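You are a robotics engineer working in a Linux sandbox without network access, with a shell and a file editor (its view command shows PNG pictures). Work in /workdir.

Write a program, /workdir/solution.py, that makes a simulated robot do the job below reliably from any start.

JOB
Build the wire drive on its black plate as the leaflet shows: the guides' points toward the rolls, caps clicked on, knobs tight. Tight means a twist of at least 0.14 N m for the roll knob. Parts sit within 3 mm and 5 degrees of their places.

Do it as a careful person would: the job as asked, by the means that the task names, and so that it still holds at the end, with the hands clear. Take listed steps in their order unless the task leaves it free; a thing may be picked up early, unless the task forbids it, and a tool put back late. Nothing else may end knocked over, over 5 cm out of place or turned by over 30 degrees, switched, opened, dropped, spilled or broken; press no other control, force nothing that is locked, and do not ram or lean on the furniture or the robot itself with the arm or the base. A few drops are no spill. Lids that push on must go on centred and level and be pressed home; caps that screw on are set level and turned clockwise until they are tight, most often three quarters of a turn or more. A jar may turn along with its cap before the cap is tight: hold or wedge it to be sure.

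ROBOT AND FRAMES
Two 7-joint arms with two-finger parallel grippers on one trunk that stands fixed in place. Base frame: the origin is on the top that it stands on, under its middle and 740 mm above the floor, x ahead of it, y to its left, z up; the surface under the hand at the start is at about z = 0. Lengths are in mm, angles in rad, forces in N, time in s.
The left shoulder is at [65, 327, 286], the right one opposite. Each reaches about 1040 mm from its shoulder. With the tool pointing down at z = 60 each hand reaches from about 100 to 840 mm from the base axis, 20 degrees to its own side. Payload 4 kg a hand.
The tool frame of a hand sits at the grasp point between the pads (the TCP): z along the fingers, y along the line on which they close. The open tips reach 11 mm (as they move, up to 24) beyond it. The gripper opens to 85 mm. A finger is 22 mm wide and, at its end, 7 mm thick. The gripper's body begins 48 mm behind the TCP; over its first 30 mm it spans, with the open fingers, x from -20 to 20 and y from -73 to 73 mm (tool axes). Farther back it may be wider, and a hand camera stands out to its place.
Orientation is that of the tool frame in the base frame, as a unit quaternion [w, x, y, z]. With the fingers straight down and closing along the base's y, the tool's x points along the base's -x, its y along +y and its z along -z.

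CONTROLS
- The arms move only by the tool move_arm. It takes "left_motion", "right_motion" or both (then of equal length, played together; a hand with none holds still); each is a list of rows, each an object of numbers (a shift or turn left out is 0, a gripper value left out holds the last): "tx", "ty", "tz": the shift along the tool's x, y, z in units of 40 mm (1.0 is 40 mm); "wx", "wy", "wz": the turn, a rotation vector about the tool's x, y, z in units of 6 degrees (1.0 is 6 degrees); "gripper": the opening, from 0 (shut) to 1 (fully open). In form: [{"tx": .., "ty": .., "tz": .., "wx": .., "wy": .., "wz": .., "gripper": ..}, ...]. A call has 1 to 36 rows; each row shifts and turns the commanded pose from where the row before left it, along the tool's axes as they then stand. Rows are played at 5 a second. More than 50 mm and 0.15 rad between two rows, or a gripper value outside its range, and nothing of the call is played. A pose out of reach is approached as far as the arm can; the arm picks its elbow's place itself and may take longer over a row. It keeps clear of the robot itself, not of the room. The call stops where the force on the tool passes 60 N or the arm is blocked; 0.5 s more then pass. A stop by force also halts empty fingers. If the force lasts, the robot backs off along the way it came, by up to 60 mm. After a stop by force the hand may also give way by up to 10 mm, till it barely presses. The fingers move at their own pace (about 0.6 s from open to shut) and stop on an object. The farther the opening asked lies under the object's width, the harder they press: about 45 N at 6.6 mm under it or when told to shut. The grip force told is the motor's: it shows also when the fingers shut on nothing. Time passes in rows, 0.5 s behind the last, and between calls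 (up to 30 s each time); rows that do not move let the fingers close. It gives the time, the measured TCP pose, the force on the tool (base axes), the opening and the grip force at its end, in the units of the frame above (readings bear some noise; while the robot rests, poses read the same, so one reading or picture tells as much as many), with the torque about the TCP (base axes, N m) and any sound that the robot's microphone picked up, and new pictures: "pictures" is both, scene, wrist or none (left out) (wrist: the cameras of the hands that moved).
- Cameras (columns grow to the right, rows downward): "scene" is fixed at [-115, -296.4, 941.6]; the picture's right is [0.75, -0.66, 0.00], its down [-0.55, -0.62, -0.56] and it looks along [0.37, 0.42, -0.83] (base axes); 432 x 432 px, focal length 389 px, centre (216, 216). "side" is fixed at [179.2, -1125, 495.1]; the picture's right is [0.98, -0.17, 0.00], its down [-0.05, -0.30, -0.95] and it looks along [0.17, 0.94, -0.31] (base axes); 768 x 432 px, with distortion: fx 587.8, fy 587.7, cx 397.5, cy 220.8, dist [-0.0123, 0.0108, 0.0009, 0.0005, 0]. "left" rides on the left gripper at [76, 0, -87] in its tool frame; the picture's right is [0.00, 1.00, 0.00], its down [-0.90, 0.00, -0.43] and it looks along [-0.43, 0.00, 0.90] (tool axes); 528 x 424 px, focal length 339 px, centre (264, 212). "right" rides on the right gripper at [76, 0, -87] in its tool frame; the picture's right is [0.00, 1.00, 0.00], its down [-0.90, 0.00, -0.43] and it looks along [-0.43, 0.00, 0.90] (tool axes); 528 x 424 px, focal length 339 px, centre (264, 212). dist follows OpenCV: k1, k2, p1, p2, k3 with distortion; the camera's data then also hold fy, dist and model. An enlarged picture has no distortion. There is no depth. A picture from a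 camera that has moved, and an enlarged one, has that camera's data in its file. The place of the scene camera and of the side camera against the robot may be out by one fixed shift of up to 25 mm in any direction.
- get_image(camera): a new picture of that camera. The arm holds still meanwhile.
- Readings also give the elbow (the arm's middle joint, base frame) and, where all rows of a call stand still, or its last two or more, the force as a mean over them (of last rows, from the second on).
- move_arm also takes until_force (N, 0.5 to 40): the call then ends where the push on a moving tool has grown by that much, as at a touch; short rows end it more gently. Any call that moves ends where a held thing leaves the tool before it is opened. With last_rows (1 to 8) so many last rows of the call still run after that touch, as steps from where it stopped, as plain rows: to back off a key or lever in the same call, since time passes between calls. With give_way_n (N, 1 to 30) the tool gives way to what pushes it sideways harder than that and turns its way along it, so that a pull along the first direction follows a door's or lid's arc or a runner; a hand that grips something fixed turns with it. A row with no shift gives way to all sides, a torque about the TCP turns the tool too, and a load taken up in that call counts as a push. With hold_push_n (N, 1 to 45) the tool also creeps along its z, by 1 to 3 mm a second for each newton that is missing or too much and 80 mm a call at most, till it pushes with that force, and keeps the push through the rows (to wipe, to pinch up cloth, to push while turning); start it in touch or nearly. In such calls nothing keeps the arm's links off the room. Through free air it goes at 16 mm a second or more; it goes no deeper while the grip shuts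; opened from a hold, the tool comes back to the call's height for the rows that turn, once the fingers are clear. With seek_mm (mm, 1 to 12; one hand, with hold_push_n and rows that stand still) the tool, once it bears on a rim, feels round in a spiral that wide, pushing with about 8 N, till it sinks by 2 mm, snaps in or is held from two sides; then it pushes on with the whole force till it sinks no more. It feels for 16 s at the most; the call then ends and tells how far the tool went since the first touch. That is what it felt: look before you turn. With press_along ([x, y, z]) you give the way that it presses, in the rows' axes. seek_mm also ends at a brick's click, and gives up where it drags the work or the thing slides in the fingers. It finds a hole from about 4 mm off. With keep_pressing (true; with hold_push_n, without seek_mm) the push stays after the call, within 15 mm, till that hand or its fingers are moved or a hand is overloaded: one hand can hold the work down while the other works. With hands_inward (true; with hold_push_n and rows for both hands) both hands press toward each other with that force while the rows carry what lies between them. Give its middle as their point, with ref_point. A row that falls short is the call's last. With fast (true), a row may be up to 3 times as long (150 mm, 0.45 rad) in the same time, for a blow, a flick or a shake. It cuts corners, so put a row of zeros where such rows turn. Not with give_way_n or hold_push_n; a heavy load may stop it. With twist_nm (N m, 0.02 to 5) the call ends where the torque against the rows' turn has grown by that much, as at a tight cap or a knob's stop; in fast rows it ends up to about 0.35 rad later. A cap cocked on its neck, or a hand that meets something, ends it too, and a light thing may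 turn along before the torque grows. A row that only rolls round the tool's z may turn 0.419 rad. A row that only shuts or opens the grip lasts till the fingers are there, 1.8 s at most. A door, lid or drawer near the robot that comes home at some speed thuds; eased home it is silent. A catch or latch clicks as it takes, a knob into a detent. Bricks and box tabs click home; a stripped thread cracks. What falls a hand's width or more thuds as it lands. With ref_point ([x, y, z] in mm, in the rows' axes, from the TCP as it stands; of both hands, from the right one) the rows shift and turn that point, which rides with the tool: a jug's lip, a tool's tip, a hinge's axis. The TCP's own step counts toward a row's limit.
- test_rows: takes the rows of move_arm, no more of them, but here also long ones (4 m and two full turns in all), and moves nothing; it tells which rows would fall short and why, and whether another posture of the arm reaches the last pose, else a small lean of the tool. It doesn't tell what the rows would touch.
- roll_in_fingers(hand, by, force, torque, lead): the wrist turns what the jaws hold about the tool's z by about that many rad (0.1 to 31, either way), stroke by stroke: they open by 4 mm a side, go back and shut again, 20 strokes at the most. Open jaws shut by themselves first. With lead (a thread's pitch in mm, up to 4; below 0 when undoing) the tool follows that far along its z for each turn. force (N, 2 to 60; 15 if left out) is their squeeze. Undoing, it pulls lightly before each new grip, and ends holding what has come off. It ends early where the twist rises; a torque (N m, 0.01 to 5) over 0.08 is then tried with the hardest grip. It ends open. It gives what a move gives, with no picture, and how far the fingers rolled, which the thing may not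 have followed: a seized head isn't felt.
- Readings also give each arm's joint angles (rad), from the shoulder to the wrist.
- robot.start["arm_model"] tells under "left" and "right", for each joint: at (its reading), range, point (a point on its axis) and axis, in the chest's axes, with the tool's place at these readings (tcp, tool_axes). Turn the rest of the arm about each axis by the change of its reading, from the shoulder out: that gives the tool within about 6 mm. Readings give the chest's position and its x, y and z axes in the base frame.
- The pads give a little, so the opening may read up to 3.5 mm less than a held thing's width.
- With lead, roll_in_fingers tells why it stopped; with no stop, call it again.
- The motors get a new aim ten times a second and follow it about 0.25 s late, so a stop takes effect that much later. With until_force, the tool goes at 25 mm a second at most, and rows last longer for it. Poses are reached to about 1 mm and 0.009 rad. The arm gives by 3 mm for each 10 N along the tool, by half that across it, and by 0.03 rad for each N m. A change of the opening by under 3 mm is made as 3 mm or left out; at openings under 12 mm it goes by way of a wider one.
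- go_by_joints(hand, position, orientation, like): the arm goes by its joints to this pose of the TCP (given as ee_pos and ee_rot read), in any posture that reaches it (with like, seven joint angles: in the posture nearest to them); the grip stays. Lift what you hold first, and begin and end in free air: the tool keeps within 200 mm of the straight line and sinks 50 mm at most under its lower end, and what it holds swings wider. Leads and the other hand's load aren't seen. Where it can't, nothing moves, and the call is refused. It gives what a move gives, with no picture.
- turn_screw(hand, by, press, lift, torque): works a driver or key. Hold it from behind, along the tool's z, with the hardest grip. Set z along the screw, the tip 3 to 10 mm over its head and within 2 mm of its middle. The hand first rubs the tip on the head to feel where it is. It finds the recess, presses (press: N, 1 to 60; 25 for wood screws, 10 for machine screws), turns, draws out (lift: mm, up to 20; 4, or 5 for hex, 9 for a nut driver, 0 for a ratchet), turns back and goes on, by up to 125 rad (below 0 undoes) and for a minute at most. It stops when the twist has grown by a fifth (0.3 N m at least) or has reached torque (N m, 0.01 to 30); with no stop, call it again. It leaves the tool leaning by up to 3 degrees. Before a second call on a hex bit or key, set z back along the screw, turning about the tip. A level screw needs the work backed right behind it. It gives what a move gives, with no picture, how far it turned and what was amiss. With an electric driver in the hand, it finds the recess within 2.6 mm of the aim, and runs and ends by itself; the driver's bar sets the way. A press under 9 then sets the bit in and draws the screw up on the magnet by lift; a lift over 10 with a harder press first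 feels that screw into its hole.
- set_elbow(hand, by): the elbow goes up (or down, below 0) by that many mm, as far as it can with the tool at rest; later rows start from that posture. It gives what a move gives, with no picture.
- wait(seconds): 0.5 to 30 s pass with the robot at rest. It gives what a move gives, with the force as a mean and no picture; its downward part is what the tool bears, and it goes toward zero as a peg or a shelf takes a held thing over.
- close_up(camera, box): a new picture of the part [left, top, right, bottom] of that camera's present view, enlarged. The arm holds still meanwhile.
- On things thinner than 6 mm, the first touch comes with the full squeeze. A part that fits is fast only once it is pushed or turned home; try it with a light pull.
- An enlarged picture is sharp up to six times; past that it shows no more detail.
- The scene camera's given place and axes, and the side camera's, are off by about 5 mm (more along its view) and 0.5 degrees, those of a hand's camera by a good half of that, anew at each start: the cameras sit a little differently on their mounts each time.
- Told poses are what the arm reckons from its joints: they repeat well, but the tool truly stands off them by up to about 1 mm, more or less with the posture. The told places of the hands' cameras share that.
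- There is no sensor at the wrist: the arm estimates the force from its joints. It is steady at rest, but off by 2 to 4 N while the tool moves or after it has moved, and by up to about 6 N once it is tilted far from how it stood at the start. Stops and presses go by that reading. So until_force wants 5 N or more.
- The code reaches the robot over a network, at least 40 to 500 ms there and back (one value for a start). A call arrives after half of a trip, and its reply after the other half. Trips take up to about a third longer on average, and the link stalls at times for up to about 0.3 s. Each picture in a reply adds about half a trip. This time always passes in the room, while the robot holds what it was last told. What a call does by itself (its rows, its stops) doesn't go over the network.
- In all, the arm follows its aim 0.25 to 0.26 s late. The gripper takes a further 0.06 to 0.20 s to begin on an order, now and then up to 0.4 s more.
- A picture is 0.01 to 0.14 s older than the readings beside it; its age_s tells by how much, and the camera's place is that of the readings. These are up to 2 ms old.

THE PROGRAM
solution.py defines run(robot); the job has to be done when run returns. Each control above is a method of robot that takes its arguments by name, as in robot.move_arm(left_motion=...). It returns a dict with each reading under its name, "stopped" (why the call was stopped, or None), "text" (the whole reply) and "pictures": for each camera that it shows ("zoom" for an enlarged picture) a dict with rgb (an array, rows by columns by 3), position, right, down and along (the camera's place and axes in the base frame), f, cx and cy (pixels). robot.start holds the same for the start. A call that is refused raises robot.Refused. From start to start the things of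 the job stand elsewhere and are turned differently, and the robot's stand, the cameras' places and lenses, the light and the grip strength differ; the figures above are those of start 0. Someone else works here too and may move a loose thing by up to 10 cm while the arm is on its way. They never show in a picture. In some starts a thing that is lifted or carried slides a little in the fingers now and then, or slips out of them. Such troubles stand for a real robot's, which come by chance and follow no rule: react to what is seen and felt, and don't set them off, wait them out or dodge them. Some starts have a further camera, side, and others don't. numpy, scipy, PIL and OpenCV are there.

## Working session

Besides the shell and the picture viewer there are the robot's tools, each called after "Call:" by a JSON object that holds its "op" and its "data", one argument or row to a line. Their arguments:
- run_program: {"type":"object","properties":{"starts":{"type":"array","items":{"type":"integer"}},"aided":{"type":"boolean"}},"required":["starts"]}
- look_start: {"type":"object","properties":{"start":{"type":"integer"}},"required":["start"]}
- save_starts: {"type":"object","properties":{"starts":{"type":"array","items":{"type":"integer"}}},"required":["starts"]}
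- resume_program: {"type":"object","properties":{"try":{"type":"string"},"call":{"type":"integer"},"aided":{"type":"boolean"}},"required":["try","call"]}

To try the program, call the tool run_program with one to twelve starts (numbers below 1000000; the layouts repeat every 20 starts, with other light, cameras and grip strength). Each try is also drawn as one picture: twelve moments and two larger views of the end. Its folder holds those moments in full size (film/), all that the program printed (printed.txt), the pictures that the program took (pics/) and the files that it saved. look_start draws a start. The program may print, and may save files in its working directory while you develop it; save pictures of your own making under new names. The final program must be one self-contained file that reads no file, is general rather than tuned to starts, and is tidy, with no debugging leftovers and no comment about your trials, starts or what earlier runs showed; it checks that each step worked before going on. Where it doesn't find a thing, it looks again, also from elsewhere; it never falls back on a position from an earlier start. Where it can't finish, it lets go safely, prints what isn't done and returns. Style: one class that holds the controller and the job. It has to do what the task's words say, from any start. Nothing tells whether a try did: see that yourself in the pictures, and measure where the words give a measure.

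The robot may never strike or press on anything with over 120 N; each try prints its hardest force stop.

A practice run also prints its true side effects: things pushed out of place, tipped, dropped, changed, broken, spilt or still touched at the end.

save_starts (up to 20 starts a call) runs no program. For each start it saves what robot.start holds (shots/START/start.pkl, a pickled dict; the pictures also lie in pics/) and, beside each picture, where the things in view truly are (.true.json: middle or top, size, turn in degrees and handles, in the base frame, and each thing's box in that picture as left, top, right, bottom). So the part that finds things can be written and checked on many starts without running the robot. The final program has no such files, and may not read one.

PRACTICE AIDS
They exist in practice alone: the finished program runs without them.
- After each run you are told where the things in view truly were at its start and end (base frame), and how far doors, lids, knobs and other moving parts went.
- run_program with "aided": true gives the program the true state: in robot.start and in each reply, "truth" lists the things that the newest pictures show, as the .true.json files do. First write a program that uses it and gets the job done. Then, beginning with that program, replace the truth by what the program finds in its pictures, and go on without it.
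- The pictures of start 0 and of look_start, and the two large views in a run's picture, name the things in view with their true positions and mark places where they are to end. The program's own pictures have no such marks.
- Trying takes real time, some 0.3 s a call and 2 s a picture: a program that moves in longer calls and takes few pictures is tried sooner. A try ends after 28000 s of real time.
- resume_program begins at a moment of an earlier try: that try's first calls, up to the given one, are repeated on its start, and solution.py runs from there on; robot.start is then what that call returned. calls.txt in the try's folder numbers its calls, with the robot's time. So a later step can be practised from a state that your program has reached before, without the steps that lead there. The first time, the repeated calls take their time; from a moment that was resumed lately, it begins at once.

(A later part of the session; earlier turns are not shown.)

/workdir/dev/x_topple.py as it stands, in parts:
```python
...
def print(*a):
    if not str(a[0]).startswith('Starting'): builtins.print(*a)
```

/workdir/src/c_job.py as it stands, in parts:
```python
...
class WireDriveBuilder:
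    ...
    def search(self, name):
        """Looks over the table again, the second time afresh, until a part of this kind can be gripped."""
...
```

```bash
cd /workdir; awk '$1>=62 && $1<=99' runs/037_start7/log.txt | grep -v fit_edges | cut -c1-230; echo ...;  awk '$1>=185 && $1<=240' runs/037_start7/log.txt | grep -v "fit_edges\|get_image\|close_up\|TRAVEL" | cut -c1-200
```

```text
  62  115.4     > move r 1  [130.0 158.2 114.7] F [0.5 0.7 0.4] w 28.1 j 1.7 0.6 0.2 1.7 0.2 0.7 -1.3 
  62  115.4     !! the inlet guide slipped out of the fingers
  62  115.4   RECOVER inlet guide
  63  116.8     > move r 4  [129.9 158.7 164.5] F [1.1 0.0 -0.6] w 28.1 j 1.7 0.5 0.2 1.7 0.2 0.9 -1.3 
  63  116.8     LOOK_ROUND
  63  116.8       TRAVEL P(130.7,128.2,228.6,y-90.0,l25.0)
  64  119.8         > move r 12  [131.8 127.9 228.9] F [1.9 0.7 -0.3] w 28.1 j 1.0 0.2 -0.4 2.0 -0.0 0.5 0.2 
  65  119.8       > get_image
  65  119.8   PICK inlet guide G(26.9,<inlet guide [151.5  71.8]>,right,P(151.5,71.8,50.9,y-90.0,l0.0),16,26)
  65  119.8     TRAVEL P(151.5,71.8,120.9,y-90.0,l0.0)
  66  122.1       > move r 6  [150.3 72.0 120.3] F [-0.1 0.0 0.7] w 24.8 j 1.2 0.5 -0.2 1.9 0.2 0.8 0.1 
  66  122.1     INSPECT <inlet guide [151.5  71.8]>
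  67  122.1       > get_image
  68  122.1       > close_up
  68  122.1       = [True <inlet guide [161.2  75. ] T90/90>]
  68  122.1     GRASP G(2.6,<inlet guide [161.2  75. ] T90/90>,right,P(172.3,79.7,25.9,y-157.1,l0.0),18,28)
  69  134.3       > move r 1  [151.2 71.4 120.4] F [0.1 -0.2 0.9] w 28.1 j 1.2 0.5 -0.2 1.9 0.2 0.8 0.1 
  69  134.3       TRAVEL P(172.3,79.7,95.9,y-157.1,l0.0)
  70  137.4         > move r 12  [172.4 80.7 96.0] F [1.2 -0.1 0.4] w 28.1 j 1.3 0.6 0.1 1.9 -0.1 0.7 -0.8 
  71  141.2       > move r 4 {'until_force': 12} [171.8 78.6 25.4] F [-0.1 -0.1 2.3] w 28.1 j 1.3 0.7 0.1 1.9 -0.1 0.5 -0.8 
  72  142.4       > move r 1  [171.8 78.7 25.5] F [-0.2 0.0 2.5] w 18.0 j 1.3 0.7 0.1 1.9 -0.1 0.5 -0.8 
  73  143.8       > move r 4  [172.1 79.8 96.2] F [0.7 -0.9 -0.3] w 18.0 j 1.4 0.6 0.1 1.9 -0.1 0.7 -0.8 
  73  143.8       = H(inlet guide,[-32.28  -0.    17.31],l90.3,t270.0,w18.0)
  73  143.8     = H(inlet guide,[-32.28  -0.    17.31],l90.3,t270.0,w18.0)
  73  143.8   PUT_DOWN
  73  143.8     TRAVEL P(340.0,-232.5,115.3,y-90.0,l70.0)
  74  150.4       > move r 28  [340.1 -232.6 114.6] F [0.2 1.5 0.2] w 18.0 j 1.7 -1.9 1.6 2.2 0.9 1.0 1.0 
  75  150.4     > get_image
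  75  150.4     MEASURE_HOLD view
  76  150.4       > close_up
  76  150.4       = H(inlet guide,[-33.78   0.03  17.6 ],l89.8,t270.0,w18.0)
  76  150.4     TRAVEL P(340.0,-232.1,116.6,y-90.0,l70.0)
  77  153.5       > set_ r 0 {'by': 200} [340.1 -232.8 114.6] F [-0.2 1.5 -0.2] w 18.0 j 1.7 -1.4 2.0 2.2 0.2 0.7 1.8 
  78  154.8       > move r 3  [339.5 -232.1 116.6] F [0.2 1.0 -1.2] w 18.0 j 1.7 -1.4 2.0 2.2 0.2 0.7 1.8 
  79  156.2     > move r 4  [340.5 -231.5 71.3] F [-0.3 1.0 0.1] w 18.0 j 1.8 -1.5 2.1 2.2 0.3 0.7 1.8 
  80  158.5     > move r 3 {'until_force': 6} [340.1 -232.2 39.7] F [-0.2 0.8 1.1] w 18.0 j 1.8 -1.6 2.1 2.2 0.4 0.6 1.9 {'stopped': 'stopped in row 2 (right hand): the force on the tool changed by as muc'}
  81  160.0     > move r 1  [340.0 -232.2 39.6] F [-0.5 0.4 0.4] w 25.9 j 1.8 -1.6 2.1 2.2 0.4 0.6 1.9 
  82  161.4     > move r 4  [339.9 -231.9 116.4] F [0.4 0.4 -1.3] w 25.9 j 1.7 -1.5 2.0 2.2 0.2 0.7 1.8 
  82  161.4   PICK inlet guide G(28.6,<inlet guide [ 340. -220.]>,right,P(340.0,-220.0,50.9,y-90.0,l0.0),16,26)
  82  161.4     TRAVEL P(340.0,-220.0,120.9,y-90.0,l0.0)
  83  165.2       > set_ r 0 {'by': 200} [340.1 -231.8 116.3] F [-0.1 0.1 -0.4] w 25.9 j 2.4 -0.9 3.0 2.2 -0.8 1.1 3.1 
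  84  168.9       > move r 13  [340.2 -220.0 121.5] F [1.0 0.4 -0.2] w 25.9 j 3.1 -0.3 2.7 2.3 0.2 0.6 1.0 
  84  168.9     INSPECT <inlet guide [ 340. -220.]>
  85  168.9       > get_image
  86  168.9       > close_up
  86  168.9       = [True <inlet guide [ 340.4 -228.2]>]
  86  168.9     GRASP G(29.2,<inlet guide [ 340.4 -228.2]>,right,P(340.4,-228.2,50.9,y-90.2,l0.0),18,28)
  86  168.9       TRAVEL P(340.4,-228.2,120.9,y-90.2,l0.0)
  87  172.4         > move r 3  [340.6 -227.8 120.5] F [0.5 0.4 0.6] w 25.9 j 3.0 -0.3 2.7 2.3 0.2 0.6 1.0 
  88  176.2       > move r 4 {'until_force': 12} [340.1 -228.3 51.4] F [1.6 -0.2 1.1] w 25.9 j 3.1 -0.5 2.7 2.3 0.6 0.4 0.6 
  89  177.3       > move r 1  [340.2 -228.2 51.6] F [1.5 -0.2 1.5] w 18.0 j 3.1 -0.5 2.7 2.3 0.6 0.4 0.6 
  90  178.7       > move r 4  [341.0 -228.2 119.9] F [2.2 0.1 1.2] w 18.0 j 2.8 -0.4 2.3 2.3 0.5 0.7 0.7 
  90  178.7       = H(inlet guide,[ 0.09  0.   51.6 ],l-0.1,t270.0,w18.0)
  90  178.7     = H(inlet guide,[ 0.09  0.   51.6 ],l-0.1,t270.0,w18.0)
  90  178.7   FIT inlet guide
  90  178.7     LINE_UP inlet guide
  90  178.7       TRAVEL P(293.6,114.8,159.6,y0.2,l-0.1)
  91  179.9         > set_ r 0 {'by': 200} [341.1 -228.3 120.1] F [2.2 0.5 1.7] w 18.0 j 2.9 -0.4 2.4 2.3 0.4 0.6 0.9 {'right hand out of reach, approached as far as the arm can': 'row 1'}
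  92  182.6         > move r 16  [359.3 -40.3 147.9] F [0.9 0.5 0.6] w 18.0 j 3.1 -1.0 1.6 1.9 1.1 1.4 0.7 {'right hand out of reach, approached as far as the arm can': 'row 9 (row 9: joint 1 at its end (1 is at the shoulder); sho
  93  184.7         > move r 7  [359.7 -40.9 345.3] F [0.2 -0.3 1.2] w 18.0 j 3.0 -0.8 1.4 1.5 0.8 1.7 1.0 
  93  184.7         REFUSED go_by_joints it found no way there; nothing moved
  94  185.7         > move r 8  [356.3 -27.8 345.6] F [0.6 -0.1 0.0] w 18.0 j 3.1 -0.7 1.6 1.4 0.7 1.7 1.1 {'right hand out of reach, approached as far as the arm can': 'row 1 (row 1: joint 1 at its end (1 is at the shoulder); sho
  95  186.5         > move r 9  [357.2 -25.9 343.6] F [0.8 -0.4 0.3] w 18.0 j 3.1 -0.7 1.6 1.5 0.7 1.6 1.1 {'right hand out of reach, approached as far as the arm can': 'row 1 (row 1: joint 1 at its end (1 is at the shoulder); sho
  95  186.5       !! the hand can't get there with the inlet guide
  95  186.5     !! the hand can't get there with the inlet guide
  95  186.5   RECOVER inlet guide
  96  187.8     > move r 3  [357.8 -26.6 344.7] F [0.1 -0.1 -0.1] w 18.0 j 3.1 -0.7 1.6 1.5 0.7 1.6 1.1 
  96  187.8     PUT_DOWN
  96  187.8       TRAVEL P(360.0,-200.0,121.6,y-30.0,l-0.1)
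  96  187.8         REFUSED go_by_joints it found no way there; nothing moved
  97  190.1         > move r 8  [359.2 -200.0 344.6] F [1.0 0.5 0.4] w 18.0 j 2.4 -0.7 1.2 1.7 0.6 1.7 1.4 
  98  192.3         > move r 8  [360.3 -199.5 121.6] F [1.2 0.6 0.7] w 18.0 j 2.6 -0.9 1.6 2.2 1.0 1.2 1.1 
  99  192.3       > get_image
  99  192.3       MEASURE_HOLD view
...
 186  329.0       = [True <inlet guide [ 360.  -200.8]>]
 186  329.0     GRASP G(15.7,<inlet guide [ 360.  -200.8]>,right,P(360.0,-196.4,53.3,y-269.6,l22.0),16,26)
 187  332.6         > set_ r 0 {'by': 200} [360.1 -200.2 120.3] F [1.0 -0.3 1.0] w 24.8 j 2.9 -0.4 2.4 2.2 0.5 0.7 -1.6 {'right hand out of reach, approached as far as the arm can': 'row 1'}
 188  335.4         > move r 9  [360.8 -197.8 124.4] F [1.4 -0.1 0.4] w 24.8 j 3.1 -0.8 2.0 2.0 0.9 1.3 -3.1 
 189  336.2       > move r 4 {'until_force': 12} [360.7 -197.8 124.4] F [1.4 0.0 0.3] w 24.8 j 3.1 -0.8 2.0 2.0 0.9 1.3 -3.1 {'right hand out of reach, approached as far as the arm can': 'row 1 (row 1
 190  337.0       > move r 1  [360.7 -197.8 124.4] F [1.3 -0.1 0.4] w 24.8 j 3.1 -0.8 2.0 2.0 0.9 1.3 -3.1 
 191  338.4       > move r 3  [360.7 -197.8 124.4] F [0.7 -0.1 0.3] w 24.8 j 3.1 -0.8 2.0 2.0 0.9 1.3 -3.1 
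 191  338.4       !! the fingers missed the inlet guide
 191  338.4     !! the fingers missed the inlet guide
 191  338.4   RECOVER inlet guide
 192  339.8     > move r 4  [359.6 -196.0 164.1] F [-0.2 -1.1 -0.2] w 24.8 j 3.0 -0.7 2.0 2.0 0.8 1.4 -3.0 
 192  339.8     LOOK_ROUND
 193  340.9         > set_ r 0 {'by': 200} [359.9 -196.5 163.8] F [-0.3 -1.0 0.3] w 24.8 j 3.0 -0.7 2.0 2.0 0.8 1.4 -3.0 {'right hand out of reach, approached as far as the arm can': 'row 1'}
 194  342.5         > move r 4  [358.8 -167.1 229.3] F [-0.1 0.6 0.9] w 24.8 j 3.1 -0.7 1.8 1.8 0.8 1.7 -3.1 
 195  342.5   PICK inlet guide G(28.1,<inlet guide [ 360.5 -200.3]>,right,P(360.5,-200.3,50.9,y-225.0,l0.0),16,26)
 196  343.8       > set_ r 0 {'by': 200} [358.8 -167.2 229.3] F [-0.2 0.6 0.9] w 24.8 j 3.1 -0.7 1.8 1.8 0.8 1.7 -3.1 {'right hand out of reach, approached as far as the arm can': 'row 1'}
 197  346.2       > move r 9  [360.8 -198.5 120.8] F [1.2 -0.3 1.3] w 24.8 j 2.6 -1.0 1.5 2.2 1.1 1.3 -2.4 
 197  346.2     INSPECT <inlet guide [ 360.5 -200.3]>
 199  346.2       = [True <inlet guide [ 360.2 -200.6]>]
 199  346.2     GRASP G(15.7,<inlet guide [ 360.2 -200.6]>,right,P(360.2,-205.0,53.3,y-89.6,l22.0),16,26)
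 200  351.2         > set_ r 0 {'by': 200} [360.6 -198.9 120.5] F [0.8 0.3 0.7] w 24.8 j 3.0 -0.4 2.4 2.2 0.4 0.7 -1.6 {'right hand out of reach, approached as far as the arm can': 'row 1'}
 201  356.1         > move r 21  [360.3 -205.1 124.0] F [0.4 0.4 0.0] w 24.8 j 2.2 -1.0 1.6 2.3 1.0 0.8 0.4 
 202  359.9       > move r 4 {'until_force': 12} [360.6 -204.8 53.0] F [0.7 -0.2 1.2] w 24.8 j 2.3 -1.1 1.8 2.4 1.3 0.7 0.2 
 203  360.9       > move r 1  [360.7 -204.9 53.0] F [0.7 -0.4 1.1] w 16.1 j 2.3 -1.1 1.8 2.4 1.3 0.7 0.2 
 204  362.4       > move r 4  [360.2 -204.9 122.6] F [0.7 0.9 -0.9] w 16.1 j 2.2 -1.0 1.6 2.3 1.0 0.8 0.4 
 204  362.4       = H(inlet guide,[-15.85  -0.    50.75],l21.9,t360.0,w16.1)
 204  362.4     = H(inlet guide,[-15.85  -0.    50.75],l21.9,t360.0,w16.1)
 204  362.4   PUT_DOWN
 205  366.6       > set_ r 0 {'by': 200} [359.6 -205.0 122.5] F [1.1 0.8 0.2] w 16.1 j 2.8 -0.4 2.8 2.3 -0.5 0.6 2.0 {'right hand out of reach, approached as far as the arm can': 'row 1'}
 206  367.8       > move r 3  [380.1 -204.2 123.2] F [1.3 0.4 -0.8] w 16.1 j 2.8 -0.4 2.7 2.2 -0.4 0.6 1.9 
 207  367.8     MEASURE_HOLD view
 208  367.8       = H(inlet guide,[-15.87   0.66  50.73],l21.9,t360.0,w16.1)
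 209  369.7       > move r 3  [380.2 -204.3 123.2] F [1.2 0.3 -0.5] w 16.1 j 2.7 -0.4 2.7 2.2 -0.4 0.6 1.9 
 210  371.1     > move r 4  [378.8 -204.4 77.8] F [-0.3 0.6 0.7] w 16.1 j 2.7 -0.6 2.6 2.3 -0.3 0.4 1.8 
 211  373.1     > move r 3 {'until_force': 6} [379.2 -204.1 52.7] F [0.5 0.7 1.8] w 16.1 j 2.7 -0.6 2.6 2.3 -0.3 0.3 1.8 {'stopped': 'stopped in row 1 (right hand): the force on the tool changed by as
 212  374.1     > move r 1  [379.2 -204.1 52.6] F [0.7 1.0 1.2] w 24.8 j 2.7 -0.6 2.6 2.3 -0.3 0.3 1.8 
 213  375.6     > move r 4  [379.1 -204.6 122.6] F [0.4 0.8 -1.4] w 24.8 j 2.6 -0.4 2.5 2.2 -0.3 0.5 1.7 
 213  375.6   PICK inlet guide G(28.6,<inlet guide [ 380. -200.]>,right,P(380.0,-200.0,50.9,y-135.0,l0.0),16,26)
 214  378.4       > move r 9  [380.4 -199.5 121.5] F [0.6 0.5 0.7] w 24.8 j 3.1 -0.4 2.6 2.1 0.3 0.7 0.1 
 214  378.4     INSPECT <inlet guide [ 380. -200.]>
 216  378.4       = [True <inlet guide [ 379.3 -200.3]>]
 216  378.4     GRASP G(16.5,<inlet guide [ 379.3 -200.3]>,right,P(379.3,-204.6,53.3,y-89.9,l22.0),16,26)
 217  383.1         > move r 9  [379.2 -204.9 123.3] F [1.9 0.7 0.6] w 24.8 j 2.3 -0.7 2.0 2.2 0.5 0.6 1.0 
 218  386.9       > move r 4 {'until_force': 12} [378.6 -204.5 53.0] F [1.5 0.6 2.5] w 24.8 j 2.5 -0.8 2.3 2.3 0.6 0.3 0.9 
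 219  388.5       > move r 1  [378.7 -204.5 53.0] F [1.5 0.6 2.5] w 16.1 j 2.5 -0.8 2.3 2.3 0.6 0.3 0.9 
 220  389.9       > move r 4  [378.8 -204.4 122.8] F [-0.1 0.0 1.2] w 16.1 j 2.3 -0.7 2.0 2.2 0.5 0.6 1.0 
 220  389.9       = H(inlet guide,[-15.8    0.    50.77],l21.8,t360.0,w16.1)
 220  389.9     = H(inlet guide,[-15.8    0.    50.77],l21.8,t360.0,w16.1)
 220  389.9   PUT_DOWN
 221  392.7       > set_ r 0 {'by': 200} [379.3 -204.7 123.1] F [-0.2 1.2 0.7] w 16.1 j 2.7 -0.4 2.7 2.2 -0.4 0.6 1.9 {'right hand out of reach, approached as far as the arm can': 'row 1'}
 222  393.9       > move r 3  [380.4 -204.4 123.3] F [-1.1 0.9 0.7] w 16.1 j 2.7 -0.4 2.7 2.2 -0.4 0.6 1.9 
 223  393.9     MEASURE_HOLD view
 224  393.9       = H(inlet guide,[-15.19   0.91  50.8 ],l21.9,t360.0,w16.1)
 225  395.8       > move r 3  [379.4 -205.6 123.0] F [-0.5 1.4 0.4] w 16.1 j 2.7 -0.4 2.6 2.2 -0.4 0.6 1.8 
 226  397.2     > move r 4  [377.9 -204.5 77.6] F [0.2 0.7 1.9] w 16.1 j 2.7 -0.6 2.6 2.3 -0.2 0.4 1.7 
 227  399.2     > move r 3 {'until_force': 6} [379.2 -205.1 52.9] F [0.4 0.3 2.1] w 16.1 j 2.7 -0.6 2.6 2.3 -0.2 0.3 1.7 {'stopped': 'stopped in row 1 (right hand): the force on the tool changed by as
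 228  400.2     > move r 1  [379.1 -205.1 52.9] F [0.5 0.6 1.5] w 24.8 j 2.7 -0.6 2.6 2.3 -0.2 0.3 1.7 
 229  401.6     > move r 4  [379.1 -204.9 122.7] F [-0.2 1.6 0.1] w 24.8 j 2.6 -0.4 2.5 2.2 -0.2 0.5 1.7 
 229  401.6   PICK inlet guide G(28.6,<inlet guide [ 380. -200.]>,right,P(380.0,-200.0,50.9,y-135.0,l0.0),16,26)
 230  404.5       > move r 9  [380.7 -200.0 120.8] F [0.5 0.6 0.9] w 24.8 j 3.1 -0.4 2.6 2.1 0.3 0.7 0.1 
 230  404.5     INSPECT <inlet guide [ 380. -200.]>
 232  404.5       = [True <inlet guide [ 379.4 -200.9]>]
 232  404.5     GRASP G(16.5,<inlet guide [ 379.4 -200.9]>,right,P(379.4,-205.3,53.3,y-90.2,l22.0),16,26)
 233  409.5         > move r 9  [379.1 -204.6 123.4] F [1.0 1.0 -0.3] w 24.8 j 2.3 -0.7 2.0 2.2 0.5 0.6 1.0 
 234  413.3       > move r 4 {'until_force': 12} [379.2 -205.5 53.1] F [0.1 1.4 1.7] w 24.8 j 2.5 -0.8 2.2 2.3 0.6 0.3 0.9 
 235  414.3       > move r 1  [379.2 -205.5 53.2] F [0.0 1.2 1.9] w 16.1 j 2.5 -0.8 2.2 2.3 0.6 0.3 0.9 
 236  415.8       > move r 4  [379.1 -204.9 123.1] F [0.3 0.1 -1.2] w 16.1 j 2.3 -0.7 2.0 2.2 0.5 0.5 1.0 
 236  415.8       = H(inlet guide,[-15.94   0.    50.96],l22.3,t360.0,w16.1)
 236  415.8     = H(inlet guide,[-15.94   0.    50.96],l22.3,t360.0,w16.1)
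 236  415.8   PUT_DOWN
 237  418.8       > set_ r 0 {'by': 200} [380.0 -205.2 124.0] F [1.0 0.5 -0.3] w 16.1 j 2.8 -0.4 2.8 2.2 -0.4 0.6 1.9 {'right hand out of reach, approached as far as the arm can': 'row 1'}
 238  420.0       > move r 3  [379.5 -204.6 122.9] F [1.3 0.8 -0.1] w 16.1 j 2.8 -0.4 2.8 2.2 -0.5 0.6 2.0 
 239  420.0     MEASURE_HOLD view
 240  420.0       = H(inlet guide,[-15.     0.74  51.02],l22.4,t360.0,w16.1)
```

```bash
cd /workdir; awk '($1>=124 && $1<=136)||($1>=172 && $1<=190)' runs/037_start12/log.txt | grep -v "fit_edges\|get_image\|close_up\|MEASURE\|= H" | cut -c1-260 | sed 's/hand out of reach, approached as far as the arm can//'; echo; awk '($1>=338 && $1<=350)' runs/037_start3/log.txt | grep -v "fit_edges\|get_image\|close_up\|MEASURE\|= H" | cut -c1-260| sed 's/hand out of reach, approached as far as the arm can//'; echo; python3 - <<'EOF'
import glob,re
for d in sorted(glob.glob('/workdir/runs/03[3-7]_*')):
    n=0
    for l in open(d+'/log.txt'):
        m=re.search(r' j (\S+) (\S+) (\S+)',l)
        if m and abs(float(m[3]))>1.9: n+=1
    if n: print(d[-12:],n,end='; ')
EOF
```

```text
 124  252.1         > move l 26  [392.7 287.9 96.5] F [-1.5 0.5 1.7] w 21.6 j 0.7 0.5 0.8 2.2 -0.6 0.7 -0.9 
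 125  255.9       > move l 4 {'until_force': 12} [393.0 288.3 25.7] F [-0.3 -1.5 1.8] w 21.6 j 0.6 0.7 0.6 2.2 -0.9 0.5 -0.7 
 126  256.9       > move l 1  [393.1 288.2 25.9] F [-0.3 -1.7 2.1] w 14.0 j 0.6 0.7 0.6 2.2 -0.9 0.5 -0.7 
 127  258.3       > move l 4  [392.2 287.7 95.6] F [-0.7 1.2 -0.4] w 14.0 j 0.7 0.5 0.8 2.2 -0.6 0.7 -0.9 
 127  258.3   PUT_DOWN
 127  258.3     TRAVEL P(447.5,232.8,115.0,y210.0,l70.0)
 128  260.0       > set_ l 0 {'by': 200} [392.5 287.7 95.8] F [-1.6 0.0 1.3] w 14.0 j 0.5 0.4 0.5 2.2 -0.3 0.6 -1.2 {'left ': 'row 1'}
 129  263.4       > move l 18  [446.9 244.3 158.8] F [0.6 2.1 0.9] w 14.0 j 1.8 1.2 1.3 2.4 0.5 0.0 -2.1 {'left ': "row 14 (row 14: the arm would meet the robot's body; short by 14.0 mm "}
 130  266.9       > move l 7  [447.1 244.1 344.3] F [-0.7 2.5 0.1] w 14.0 j 2.1 0.4 1.4 2.3 1.1 0.8 -2.1 
 131  270.8       > go_b l 0  [447.4 232.3 345.0] F [-0.5 1.1 0.6] w 14.0 j 1.3 0.2 0.3 2.3 1.3 1.2 -2.4 
 132  272.8       > move l 9  [447.3 233.0 198.9] F [-1.5 2.5 0.1] w 14.0 j 1.4 0.7 0.5 2.4 1.5 0.9 -3.1 {'left ': 'row 5 (row 5: joint 7 at its end (1 is at the shoulder); short by 18.0'}
 132  272.8     !! the hand can't get there with the middle guide
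 132  272.8   RECOVER middle guide
 133  274.0     > move l 3  [447.5 233.1 199.2] F [-1.8 2.0 -0.2] w 14.0 j 1.4 0.7 0.5 2.4 1.5 0.9 -3.1 
 133  274.0     PUT_DOWN
 133  274.0       TRAVEL P(487.5,212.8,115.0,y210.0,l70.0)
 134  276.2         > move l 5  [462.3 224.5 167.2] F [-0.4 0.9 1.2] w 14.0 j 1.8 1.2 1.3 2.4 1.4 0.1 -3.0 {'left ': "row 2 (row 2: the arm would meet the robot's body; short by 28.0 mm an"}
 135  278.3         > move l 7  [462.4 225.3 344.8] F [0.2 1.1 0.7] w 14.0 j 2.0 0.5 1.4 2.3 1.2 0.7 -2.2 
 136  279.4         > go_b l 0  [487.5 213.0 345.4] F [0.4 2.3 1.1] w 14.0 j 1.9 0.5 1.3 2.2 1.1 0.7 -2.2 
 172  382.5       > move l 4 {'until_force': 12} [496.8 225.4 29.0] F [0.4 0.2 -0.2] w 21.6 j -0.5 0.9 -0.6 2.1 -0.4 0.0 -1.5 
 173  383.5       > move l 1  [496.7 225.4 28.9] F [0.4 0.1 -0.2] w 12.0 j -0.5 0.9 -0.6 2.1 -0.4 0.0 -1.5 
 174  384.9       > move l 4  [497.7 226.0 99.5] F [-1.0 -2.5 1.0] w 12.0 j -0.5 0.6 -0.6 2.1 -0.4 0.3 -1.7 
 174  384.9   PUT_DOWN
 174  384.9     TRAVEL P(472.2,215.5,101.7,y210.0,l70.0)
 175  386.9       > set_ l 0 {'by': 200} [497.5 226.0 99.2] F [-0.6 0.1 -1.0] w 12.0 j -0.3 0.6 -0.3 2.1 -0.9 0.4 -1.2 {'left ': 'row 1'}
 176  394.0       > move l 27  [472.5 215.0 132.9] F [0.8 1.9 0.2] w 12.0 j 1.8 1.4 1.2 2.3 1.4 0.1 -3.0 {'left ': "row 25 (row 25: the arm would meet the robot's body; short by 32.0 mm "}
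 177  396.2       > move l 8  [471.2 215.9 344.9] F [0.6 2.1 1.7] w 12.0 j 2.0 0.5 1.4 2.2 1.1 0.7 -2.2 
 178  399.6       > go_b l 0  [472.2 215.5 345.3] F [0.6 1.5 1.9] w 12.0 j 1.3 0.3 0.4 2.2 1.3 1.2 -2.4 
 179  403.5       > move l 9  [472.8 215.2 146.2] F [-0.5 2.1 0.1] w 12.0 j 1.8 1.3 1.3 2.4 1.2 0.0 -2.8 {'left ': "row 6 (row 6: the arm would meet the robot's body; short by 10.0 mm an", 'the left upper arm 
 179  403.5     !! the hand can't get there with the middle guide
 179  403.5   RECOVER middle guide
 180  404.7     > move l 3  [472.2 215.6 165.3] F [-0.1 1.7 0.2] w 12.0 j 1.8 1.3 1.3 2.4 1.2 0.1 -2.8 
 180  404.7     PUT_DOWN
 180  404.7       TRAVEL P(472.2,404.5,101.7,y150.0,l70.0)
 181  406.4         > set_ l 0 {'by': 200} [472.2 215.5 165.2] F [0.9 2.6 1.3] w 12.0 j 1.7 1.1 1.1 2.4 1.5 0.3 -3.1 {'left ': 'row 1'}
 182  408.1         > move l 18  [478.2 216.2 164.8] F [-0.2 2.6 0.5] w 12.0 j 1.8 1.3 1.3 2.4 1.5 0.1 -3.0 {'left ': "row 1 (row 1: the arm would meet the robot's body; short by 33.0 mm an"}
 183  410.1         > move l 7  [477.1 216.7 344.5] F [1.2 1.6 1.7] w 12.0 j 2.0 0.5 1.4 2.2 1.2 0.7 -2.2 
 183  410.1         REFUSED go_by_joints it found no way there; nothing moved
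 184  418.8         > move l 18  [472.2 404.5 345.8] F [1.0 -0.6 -0.6] w 12.0 j -1.9 0.9 -1.7 2.3 2.8 -0.2 -1.7 
 184  418.8       !! the hand can't get there with the middle guide
 184  418.8     !! the hand can't get there with the middle guide
 184  418.8   PUT_DOWN
 184  418.8     TRAVEL P(404.5,472.2,101.7,y300.0,l70.0)
 185  430.1       > go_b l 0  [404.4 472.0 345.1] F [0.3 3.8 2.3] w 12.0 j 0.6 0.7 0.6 1.6 0.7 1.7 -2.2 
 186  432.5       > move l 9  [404.6 471.9 101.2] F [0.9 3.5 1.1] w 12.0 j 0.5 1.1 0.5 1.7 0.5 1.3 -2.5 
 188  432.5     TRAVEL P(404.9,472.2,101.7,y300.0,l70.0)
 189  434.5       > set_ l 0 {'by': 200} [404.9 472.0 101.4] F [-0.5 3.1 1.6] w 12.0 j 0.4 1.1 0.3 1.6 0.6 1.4 -2.7 {'left ': 'row 1'}
 190  435.7       > move l 3  [405.1 472.0 101.2] F [0.3 2.2 0.6] w 12.0 j 0.4 1.1 0.3 1.6 0.6 1.4 -2.7 

 338  744.4         > set_ l 0 {'by': 200} [500.3 419.8 120.8] F [-0.5 -2.2 0.2] w 26.4 j 0.1 0.6 0.4 1.8 2.9 -0.9 -2.9 {'left ': 'row 1'}
 339  746.8         > move l 9  [500.6 419.6 120.9] F [1.8 -3.5 1.0] w 26.4 j 0.1 0.6 0.5 1.8 2.8 -0.9 -2.1 
 340  750.7       > move l 4 {'until_force': 12} [500.0 419.4 50.5] F [-0.8 -1.6 0.3] w 26.4 j 0.1 0.7 0.4 1.8 2.7 -0.7 -2.0 
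 341  751.7       > move l 1  [500.0 419.4 50.4] F [-0.7 -1.4 0.5] w 16.0 j 0.1 0.7 0.4 1.8 2.7 -0.7 -2.0 
 342  753.1       > move l 4  [501.3 419.7 121.5] F [0.0 -3.3 -1.3] w 16.0 j 0.1 0.6 0.5 1.8 2.8 -0.9 -2.1 
 342  753.1   FIT outlet guide
 342  753.1     LINE_UP outlet guide
 342  753.1       TRAVEL P(344.2,14.7,158.4,y270.0,l0.0)
 343  756.6         > move l 19  [458.2 155.8 142.5] F [0.9 -3.4 0.1] w 16.0 j 1.1 1.5 2.1 1.8 1.8 -2.1 -3.1 {'left ': 'row 11 (row 11: joint 6, 7 at its end (1 is at the shoulder); short by'}
 344  757.7         > move l 8  [457.0 158.2 187.7] F [0.5 0.5 -1.4] w 16.0 j 1.1 1.4 2.1 1.8 1.9 -2.1 -3.1 {'left ': 'row 2 (row 2: joint 6, 7 at its end (1 is at the shoulder); short by 2'}
 344  757.7         REFUSED go_by_joints it found no way there; nothing moved
 345  758.6         > move l 9  [456.0 158.0 188.2] F [-0.1 -0.9 -1.3] w 16.0 j 1.1 1.4 2.1 1.8 1.9 -2.1 -3.1 {'left ': 'row 1 (row 1: joint 6, 7 at its end (1 is at the shoulder); short by 3'}
 346  759.5         > move l 9  [454.7 157.5 188.2] F [0.6 -1.8 -1.8] w 16.0 j 1.1 1.4 2.1 1.8 1.9 -2.1 -3.1 {'left ': 'row 1 (row 1: joint 6, 7 at its end (1 is at the shoulder); short by 2'}
 346  759.5       !! the hand can't get there with the outlet guide
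 346  759.5     !! the hand can't get there with the outlet guide
 346  759.5   RECOVER outlet guide
 347  760.7     > move l 3  [454.9 158.4 187.9] F [1.9 -2.3 -2.3] w 16.0 j 1.1 1.4 2.1 1.8 1.9 -2.1 -3.1 
 347  760.7     PUT_DOWN
 347  760.7       TRAVEL P(439.7,259.8,120.4,y210.0,l0.0)
 348  761.6         > set_ l 0 {'by': 200} [454.9 158.4 187.9] F [1.9 -2.3 -2.1] w 16.0 j 1.1 1.4 2.1 1.8 1.9 -2.1 -3.1 {'left ': 'row 1'}
 349  763.5         > move l 6  [438.9 259.3 120.4] F [0.5 -3.8 -2.3] w 16.0 j 1.0 1.3 1.9 2.0 2.0 -1.7 -2.6 

/034_start11 5; /036_start19 2; s/036_start7 1; s/037_start3 10; s/037_start7 221; 
```

```bash
cd /workdir; cat > /tmp/pd.py <<'EOF'
import glob,re,numpy as np
N={'__name__':'s'}; exec(''.join(open(f'/workdir/src/{f}').read() for f in('a_head.py','b_vision.py','c_job.py')),N)
rows=[]
for d in sorted(glob.glob('/workdir/runs/0[23]*_*')):
    if int(d.split('/')[-1][:3])<28: continue
    try: L=open(d+'/log.txt').read().split('\n')
    except Exception: continue
    prev=-99
    for k,l in enumerate(L):
        if 'PUT_DOWN' in l and k+1<len(L) and (m:=re.search(r'TRAVEL P\((\S+),(\S+),(\S+),y(\S+),l(\S+)\)',L[k+1])):
            x,y,z,yaw,lean=map(float,m.groups())
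            if abs(lean)<40: continue
            seq=[]
            for t in L[k+2:k+40]:
                if 'PICK' in t or 'PUT_DOWN' in t or '!!' in t: break
                if ' > ' in t and ' j ' in t: seq.append(t)
            if not seq: continue
            h='left' if re.search(r'> \w+ (l|r) ',seq[0])[1]=='l' else 'right'
            stuck='can\'t get there' in ' '.join(L[max(0,k-6):k])
            if stuck: continue
            bad=[re.search(r'row \d+: ([^;(]*)',t) for t in seq if '> move' in t and 'out of reach' in t]
            p=N['Pose'](np.array([x,y,z-70]),yaw,lean); w=N['wrist_of'](h,p); s=N['SIDES'][h]
            j=re.search(r' j ((\S+ ){7})',seq[-1]+' ')[1]
            rows.append((round(np.linalg.norm(w)),round(-s*N['heading'](w)),round(s*(yaw-N['heading'](w))),round(lean),j,bad[0][1] if bad and bad[0] else '',d.split('/')[-1],L[k].split()[0]))
for r in sorted(rows):
    if r[3]>0: print(*r)
print()
for r in sorted(rows):
    if r[3]<0: print(*r)
EOF
python3 /tmp/pd.py | cut -c1-110
```

```text
286 9 69 50 0.5 0.7 0.5 2.4 2.0 -1.2 -0.0   030_start14 388
297 -56 64 68 -1.6 1.3 -0.9 2.4 -0.5 0.3 2.6   031_start14 609
299 -51 69 70 -1.6 1.3 -0.9 2.4 -0.5 0.3 2.6   031_start13 197
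302 -57 63 70 -1.6 1.3 -0.9 2.4 -0.5 0.3 2.6   031_start14 591
308 67 277 70 1.8 1.0 0.9 2.5 1.4 0.5 -3.1  the arm would meet the robot's body 032_start10 262
309 59 299 68 1.6 1.1 0.8 2.4 0.6 0.6 -2.7   034_start10 106
309 61 271 70 1.4 0.7 0.5 2.4 1.5 0.9 -3.1  the arm would meet the robot's body 037_start12 127
313 54 294 70 1.6 1.3 0.9 2.4 0.6 0.4 -2.6   032_start6 76
313 69 159 70 -0.8 -0.1 0.0 1.8 0.0 1.4 0.8   033_start87 485
313 69 159 70 1.6 1.0 0.5 2.4 -2.8 1.5 2.8   033_start87 417
313 69 159 70 1.6 1.0 0.5 2.4 -2.8 1.6 2.8   033_start87 353
313 69 159 70 1.6 1.0 0.6 2.4 -2.8 1.5 2.8   033_start87 451
313 69 159 70 1.6 1.0 0.6 2.4 -2.8 1.6 2.8   033_start87 434
314 34 94 68 -0.2 1.5 -1.1 2.4 0.2 -0.1 1.6   034_start11 73
314 69 159 70 1.6 1.0 0.5 2.4 -2.8 1.5 2.8   033_start87 400
314 69 159 70 1.6 1.0 0.5 2.4 -2.8 1.6 2.8   033_start87 319
314 70 160 70 1.6 1.0 0.5 2.4 -2.8 1.5 2.8   033_start87 336
314 70 160 70 1.6 1.0 0.5 2.4 -2.8 1.5 2.8   033_start87 468
314 81 201 68 1.5 0.9 0.1 2.4 -0.3 -1.3 -0.2   037_start15 72
315 70 160 70 1.6 1.0 0.6 2.4 -2.8 1.6 2.8   033_start87 383
316 -1 59 70 -0.6 1.3 -0.8 2.4 -0.5 0.5 2.6   035_start104 329
316 17 77 68 -0.4 1.3 -1.0 2.4 -0.8 0.2 2.7   034_start9 72
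316 70 160 70 1.6 1.0 0.6 2.4 -2.8 1.6 2.7   033_start87 301
318 -23 67 60 -0.9 1.0 -0.7 2.3 -0.8 0.6 2.7   036_start19 85
322 5 65 70 0.1 0.9 -0.0 2.4 1.9 -1.1 0.2   034_start11 86
323 -55 65 70 -1.6 1.2 -0.8 2.3 -0.6 0.6 2.6   037_start15 123
327 64 274 70 1.8 1.1 0.9 2.4 1.3 0.4 -3.1  the arm would meet the robot's body 034_start4 108
329 32 92 68 -0.0 1.2 -0.8 2.3 1.5 -0.4 0.2   036_start2 155
339 58 268 70 1.8 1.3 1.3 2.4 1.2 0.0 -2.8  the arm would meet the robot's body 037_start12 174
340 62 302 68 1.7 1.1 0.8 2.3 0.5 0.6 -2.6   032_start6 667
342 57 267 68 1.8 1.4 1.2 2.3 1.0 0.0 -2.7   037_start12 157
343 2 92 46 0.4 1.0 0.7 2.4 -1.7 1.3 -0.0   029_start3 197
348 35 305 70 1.1 1.1 0.7 2.2 0.6 0.8 -2.7   036_start10 130
354 30 300 70 1.1 1.1 0.7 2.2 0.6 0.8 -2.7   037_start12 201
354 40 280 59 1.2 1.0 0.7 2.2 1.0 0.5 -2.8   032_start8 151
355 34 94 68 -0.2 1.4 -1.1 2.2 -1.0 0.1 2.7   037_start2 309
359 55 265 70 1.8 1.5 1.2 2.3 1.2 0.0 -3.0  the arm would meet the robot's body 035_start109 164
366 -35 55 70 1.7 -1.5 2.0 2.2 0.2 0.7 1.8   037_start7 73
367 39 279 68 1.3 1.1 0.7 2.2 1.0 0.6 -2.8   034_start9 125
368 27 267 68 1.2 1.2 1.0 2.2 1.1 0.3 -2.8   037_start3 324
385 55 295 68 1.4 1.0 0.5 2.1 0.7 0.9 -2.7   037_start12 251
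389 32 272 70 1.2 1.3 1.1 2.2 1.0 0.2 -2.7   037_start3 298
398 25 115 68 0.4 0.9 0.0 2.1 1.2 -1.2 -0.1   036_start19 129
409 82 292 70 1.8 1.0 0.4 2.1 0.9 1.0 -2.8   031_start14 409
418 25 55 45 0.3 0.7 -0.1 2.0 -0.6 1.1 2.6   034_start2 212
418 42 72 53 0.5 0.8 -0.3 1.9 -0.8 1.0 2.5   034_start11 154
420 -17 73 68 -0.5 1.0 -0.2 2.0 -1.0 1.1 2.9   034_start2 140
426 -20 70 70 -0.5 1.0 -0.2 2.0 -1.0 1.2 2.9   034_start2 106
435 0 60 68 -0.3 1.0 -0.4 2.0 -0.8 1.1 2.7   037_start2 256
436 -5 55 52 -0.2 0.8 -0.0 1.9 -0.7 1.2 2.7   034_start19 160
440 116 266 68 2.1 0.2 0.4 1.8 0.8 1.0 -1.7  the arm would meet the robot's body 036_start7 83
447 48 288 68 1.0 1.0 0.2 1.9 1.1 1.1 -2.8   037_start7 490
449 18 318 70 0.6 1.0 0.4 1.9 0.5 1.3 -2.7   031_start13 584
451 16 316 68 0.5 1.0 0.4 1.8 0.5 1.3 -2.7   031_start13 602
454 1 61 70 -0.2 1.0 -0.2 1.9 -0.8 1.2 2.8   037_start2 125
454 114 264 70 1.6 0.5 0.2 1.5 -0.6 0.2 0.5  the arm would meet the other arm 035_start104 259
456 18 318 68 0.5 1.0 0.3 1.8 0.5 1.3 -2.7   037_start3 250
457 114 264 70 2.0 0.4 0.3 1.9 1.4 0.9 -2.2  the arm would meet the other arm 034_start7 73
463 -24 66 70 -0.7 1.1 -0.3 1.8 -0.9 1.2 2.7   031_start11 223
468 -32 58 68 -0.7 1.0 -0.1 1.8 -0.8 1.3 2.8   034_start4 218
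470 15 315 68 0.1 0.6 0.1 2.0 0.5 1.0 -2.5   037_start3 219
471 30 90 68 0.4 1.0 -0.2 1.8 -1.3 1.1 2.7   034_start19 236
474 17 317 68 0.2 0.5 0.2 2.1 0.5 1.0 -2.5   037_start3 235
483 -30 60 70 -0.7 1.0 -0.2 1.7 -0.8 1.3 2.7   034_start4 201
483 17 47 70 0.1 1.0 -0.3 1.8 -0.6 1.3 2.7   034_start2 196
486 106 286 68 1.7 1.0 -0.3 1.7 1.2 1.5 -2.8  the arm would meet the other arm 031_start11 485
497 -7 53 53 -0.2 0.9 -0.1 1.7 -0.6 1.3 2.6   031_start12 1076
498 109 289 70 1.7 1.1 -0.3 1.7 1.3 1.6 -2.9   035_start104 310
508 91 271 68 1.6 1.0 -0.1 1.7 1.4 1.3 -2.7   031_start12 1006
512 91 271 70 1.8 1.1 0.2 1.7 1.3 1.1 -2.7   031_start12 253
517 28 298 67 0.7 1.0 0.3 1.7 0.8 1.3 -2.6   037_start12 76
522 117 297 68 1.7 1.1 -0.6 1.6 1.3 1.8 -2.9   034_start14 141
525 -24 66 70 -0.5 1.1 -0.1 1.6 -1.0 1.3 2.7   035_start109 189
526 25 295 68 0.6 1.0 0.3 1.6 0.8 1.3 -2.6   037_start2 75
529 95 275 68 1.8 1.0 0.2 1.6 1.2 1.2 -2.6   037_start19 270
535 -10 50 70 -0.2 1.1 -0.1 1.6 -0.8 1.5 2.7   031_start12 1059
536 43 313 70 0.8 1.1 0.1 1.6 0.7 1.6 -2.8   032_start10 106
547 105 285 70 1.7 0.5 -0.4 1.4 0.9 1.2 -1.5  the arm would meet the other arm 031_start10 459
551 97 277 70 1.8 1.1 0.2 1.5 1.2 1.2 -2.5   036_start19 106
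552 42 312 68 0.8 1.0 0.2 1.5 0.7 1.5 -2.6   034_start4 174
552 97 277 70 1.7 0.5 0.4 1.2 -0.2 1.1 0.0  the arm would meet the other arm 034_start19 201
574 114 294 68 1.7 1.2 -0.5 1.4 1.3 1.8 -2.7   034_start19 286
574 114 294 68 1.8 1.1 -0.4 1.4 1.3 1.8 -2.7  the arm would meet the robot's body 034_start10 167
575 114 294 68 1.7 1.2 -0.5 1.4 1.3 1.8 -2.7   034_start7 97
577 -22 38 70 -0.5 1.2 -0.3 1.3 -0.5 1.6 2.6   032_start10 325
588 8 38 68 0.0 1.1 -0.2 1.4 -0.5 1.7 2.6   036_start2 105
600 -52 38 68 -1.0 1.1 -0.2 1.3 -0.5 1.7 2.6   036_start1 137
609 -48 42 68 -1.0 1.2 -0.2 1.3 -0.5 1.7 2.5   036_start3 1761
633 48 48 53 0.7 1.1 -0.4 1.1 -0.3 1.5 2.3   037_start19 223
637 49 49 68 0.7 1.2 -0.3 1.2 -0.6 1.6 2.4   034_start14 191
641 39 69 68 0.6 1.2 -0.2 1.1 -0.9 1.5 2.3   037_start15 175
654 53 53 68 0.6 1.1 -0.2 1.6 -1.0 1.3 2.6   036_start19 253

391 21 231 -50 0.2 0.7 -0.2 2.0 -0.6 1.1 -0.5   030_start14 420
411 45 255 -50 0.6 0.8 -0.3 2.0 -0.9 0.9 -0.6   034_start11 139
411 47 107 -50 1.1 0.7 0.4 2.0 0.8 0.9 0.7   037_start7 474
505 95 125 -50 1.5 0.9 -0.4 1.6 0.9 1.5 0.3   030_start12 128
505 95 125 -50 1.5 0.9 -0.4 1.6 0.9 1.5 0.4   030_start12 102
505 95 125 -50 1.6 0.9 -0.1 1.6 0.7 1.4 0.5   030_start12 75
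524 -10 170 -46 -0.0 0.9 0.2 1.5 0.0 1.6 0.2   034_start9 203
532 88 88 -50 1.8 0.9 0.4 1.6 0.8 0.8 1.0   034_start7 198
564 66 186 -50 -0.4 0.8 -0.8 2.2 -1.1 0.3 2.5   029_start3 174
604 58 238 -50 1.0 1.0 0.1 1.2 -0.8 1.5 -0.7   036_start19 238
634 60 240 -44 1.1 1.0 0.2 1.1 -0.8 1.6 -0.8   034_start7 147
679 54 234 -50 0.9 1.2 -0.1 0.8 -0.6 1.7 -0.9   036_start1 72
684 57 237 -50 1.0 1.2 -0.1 0.8 -0.6 1.7 -0.9   037_start3 72
687 53 233 -44 0.8 1.2 -0.5 0.7 -0.1 1.7 -1.1   036_start10 79
```

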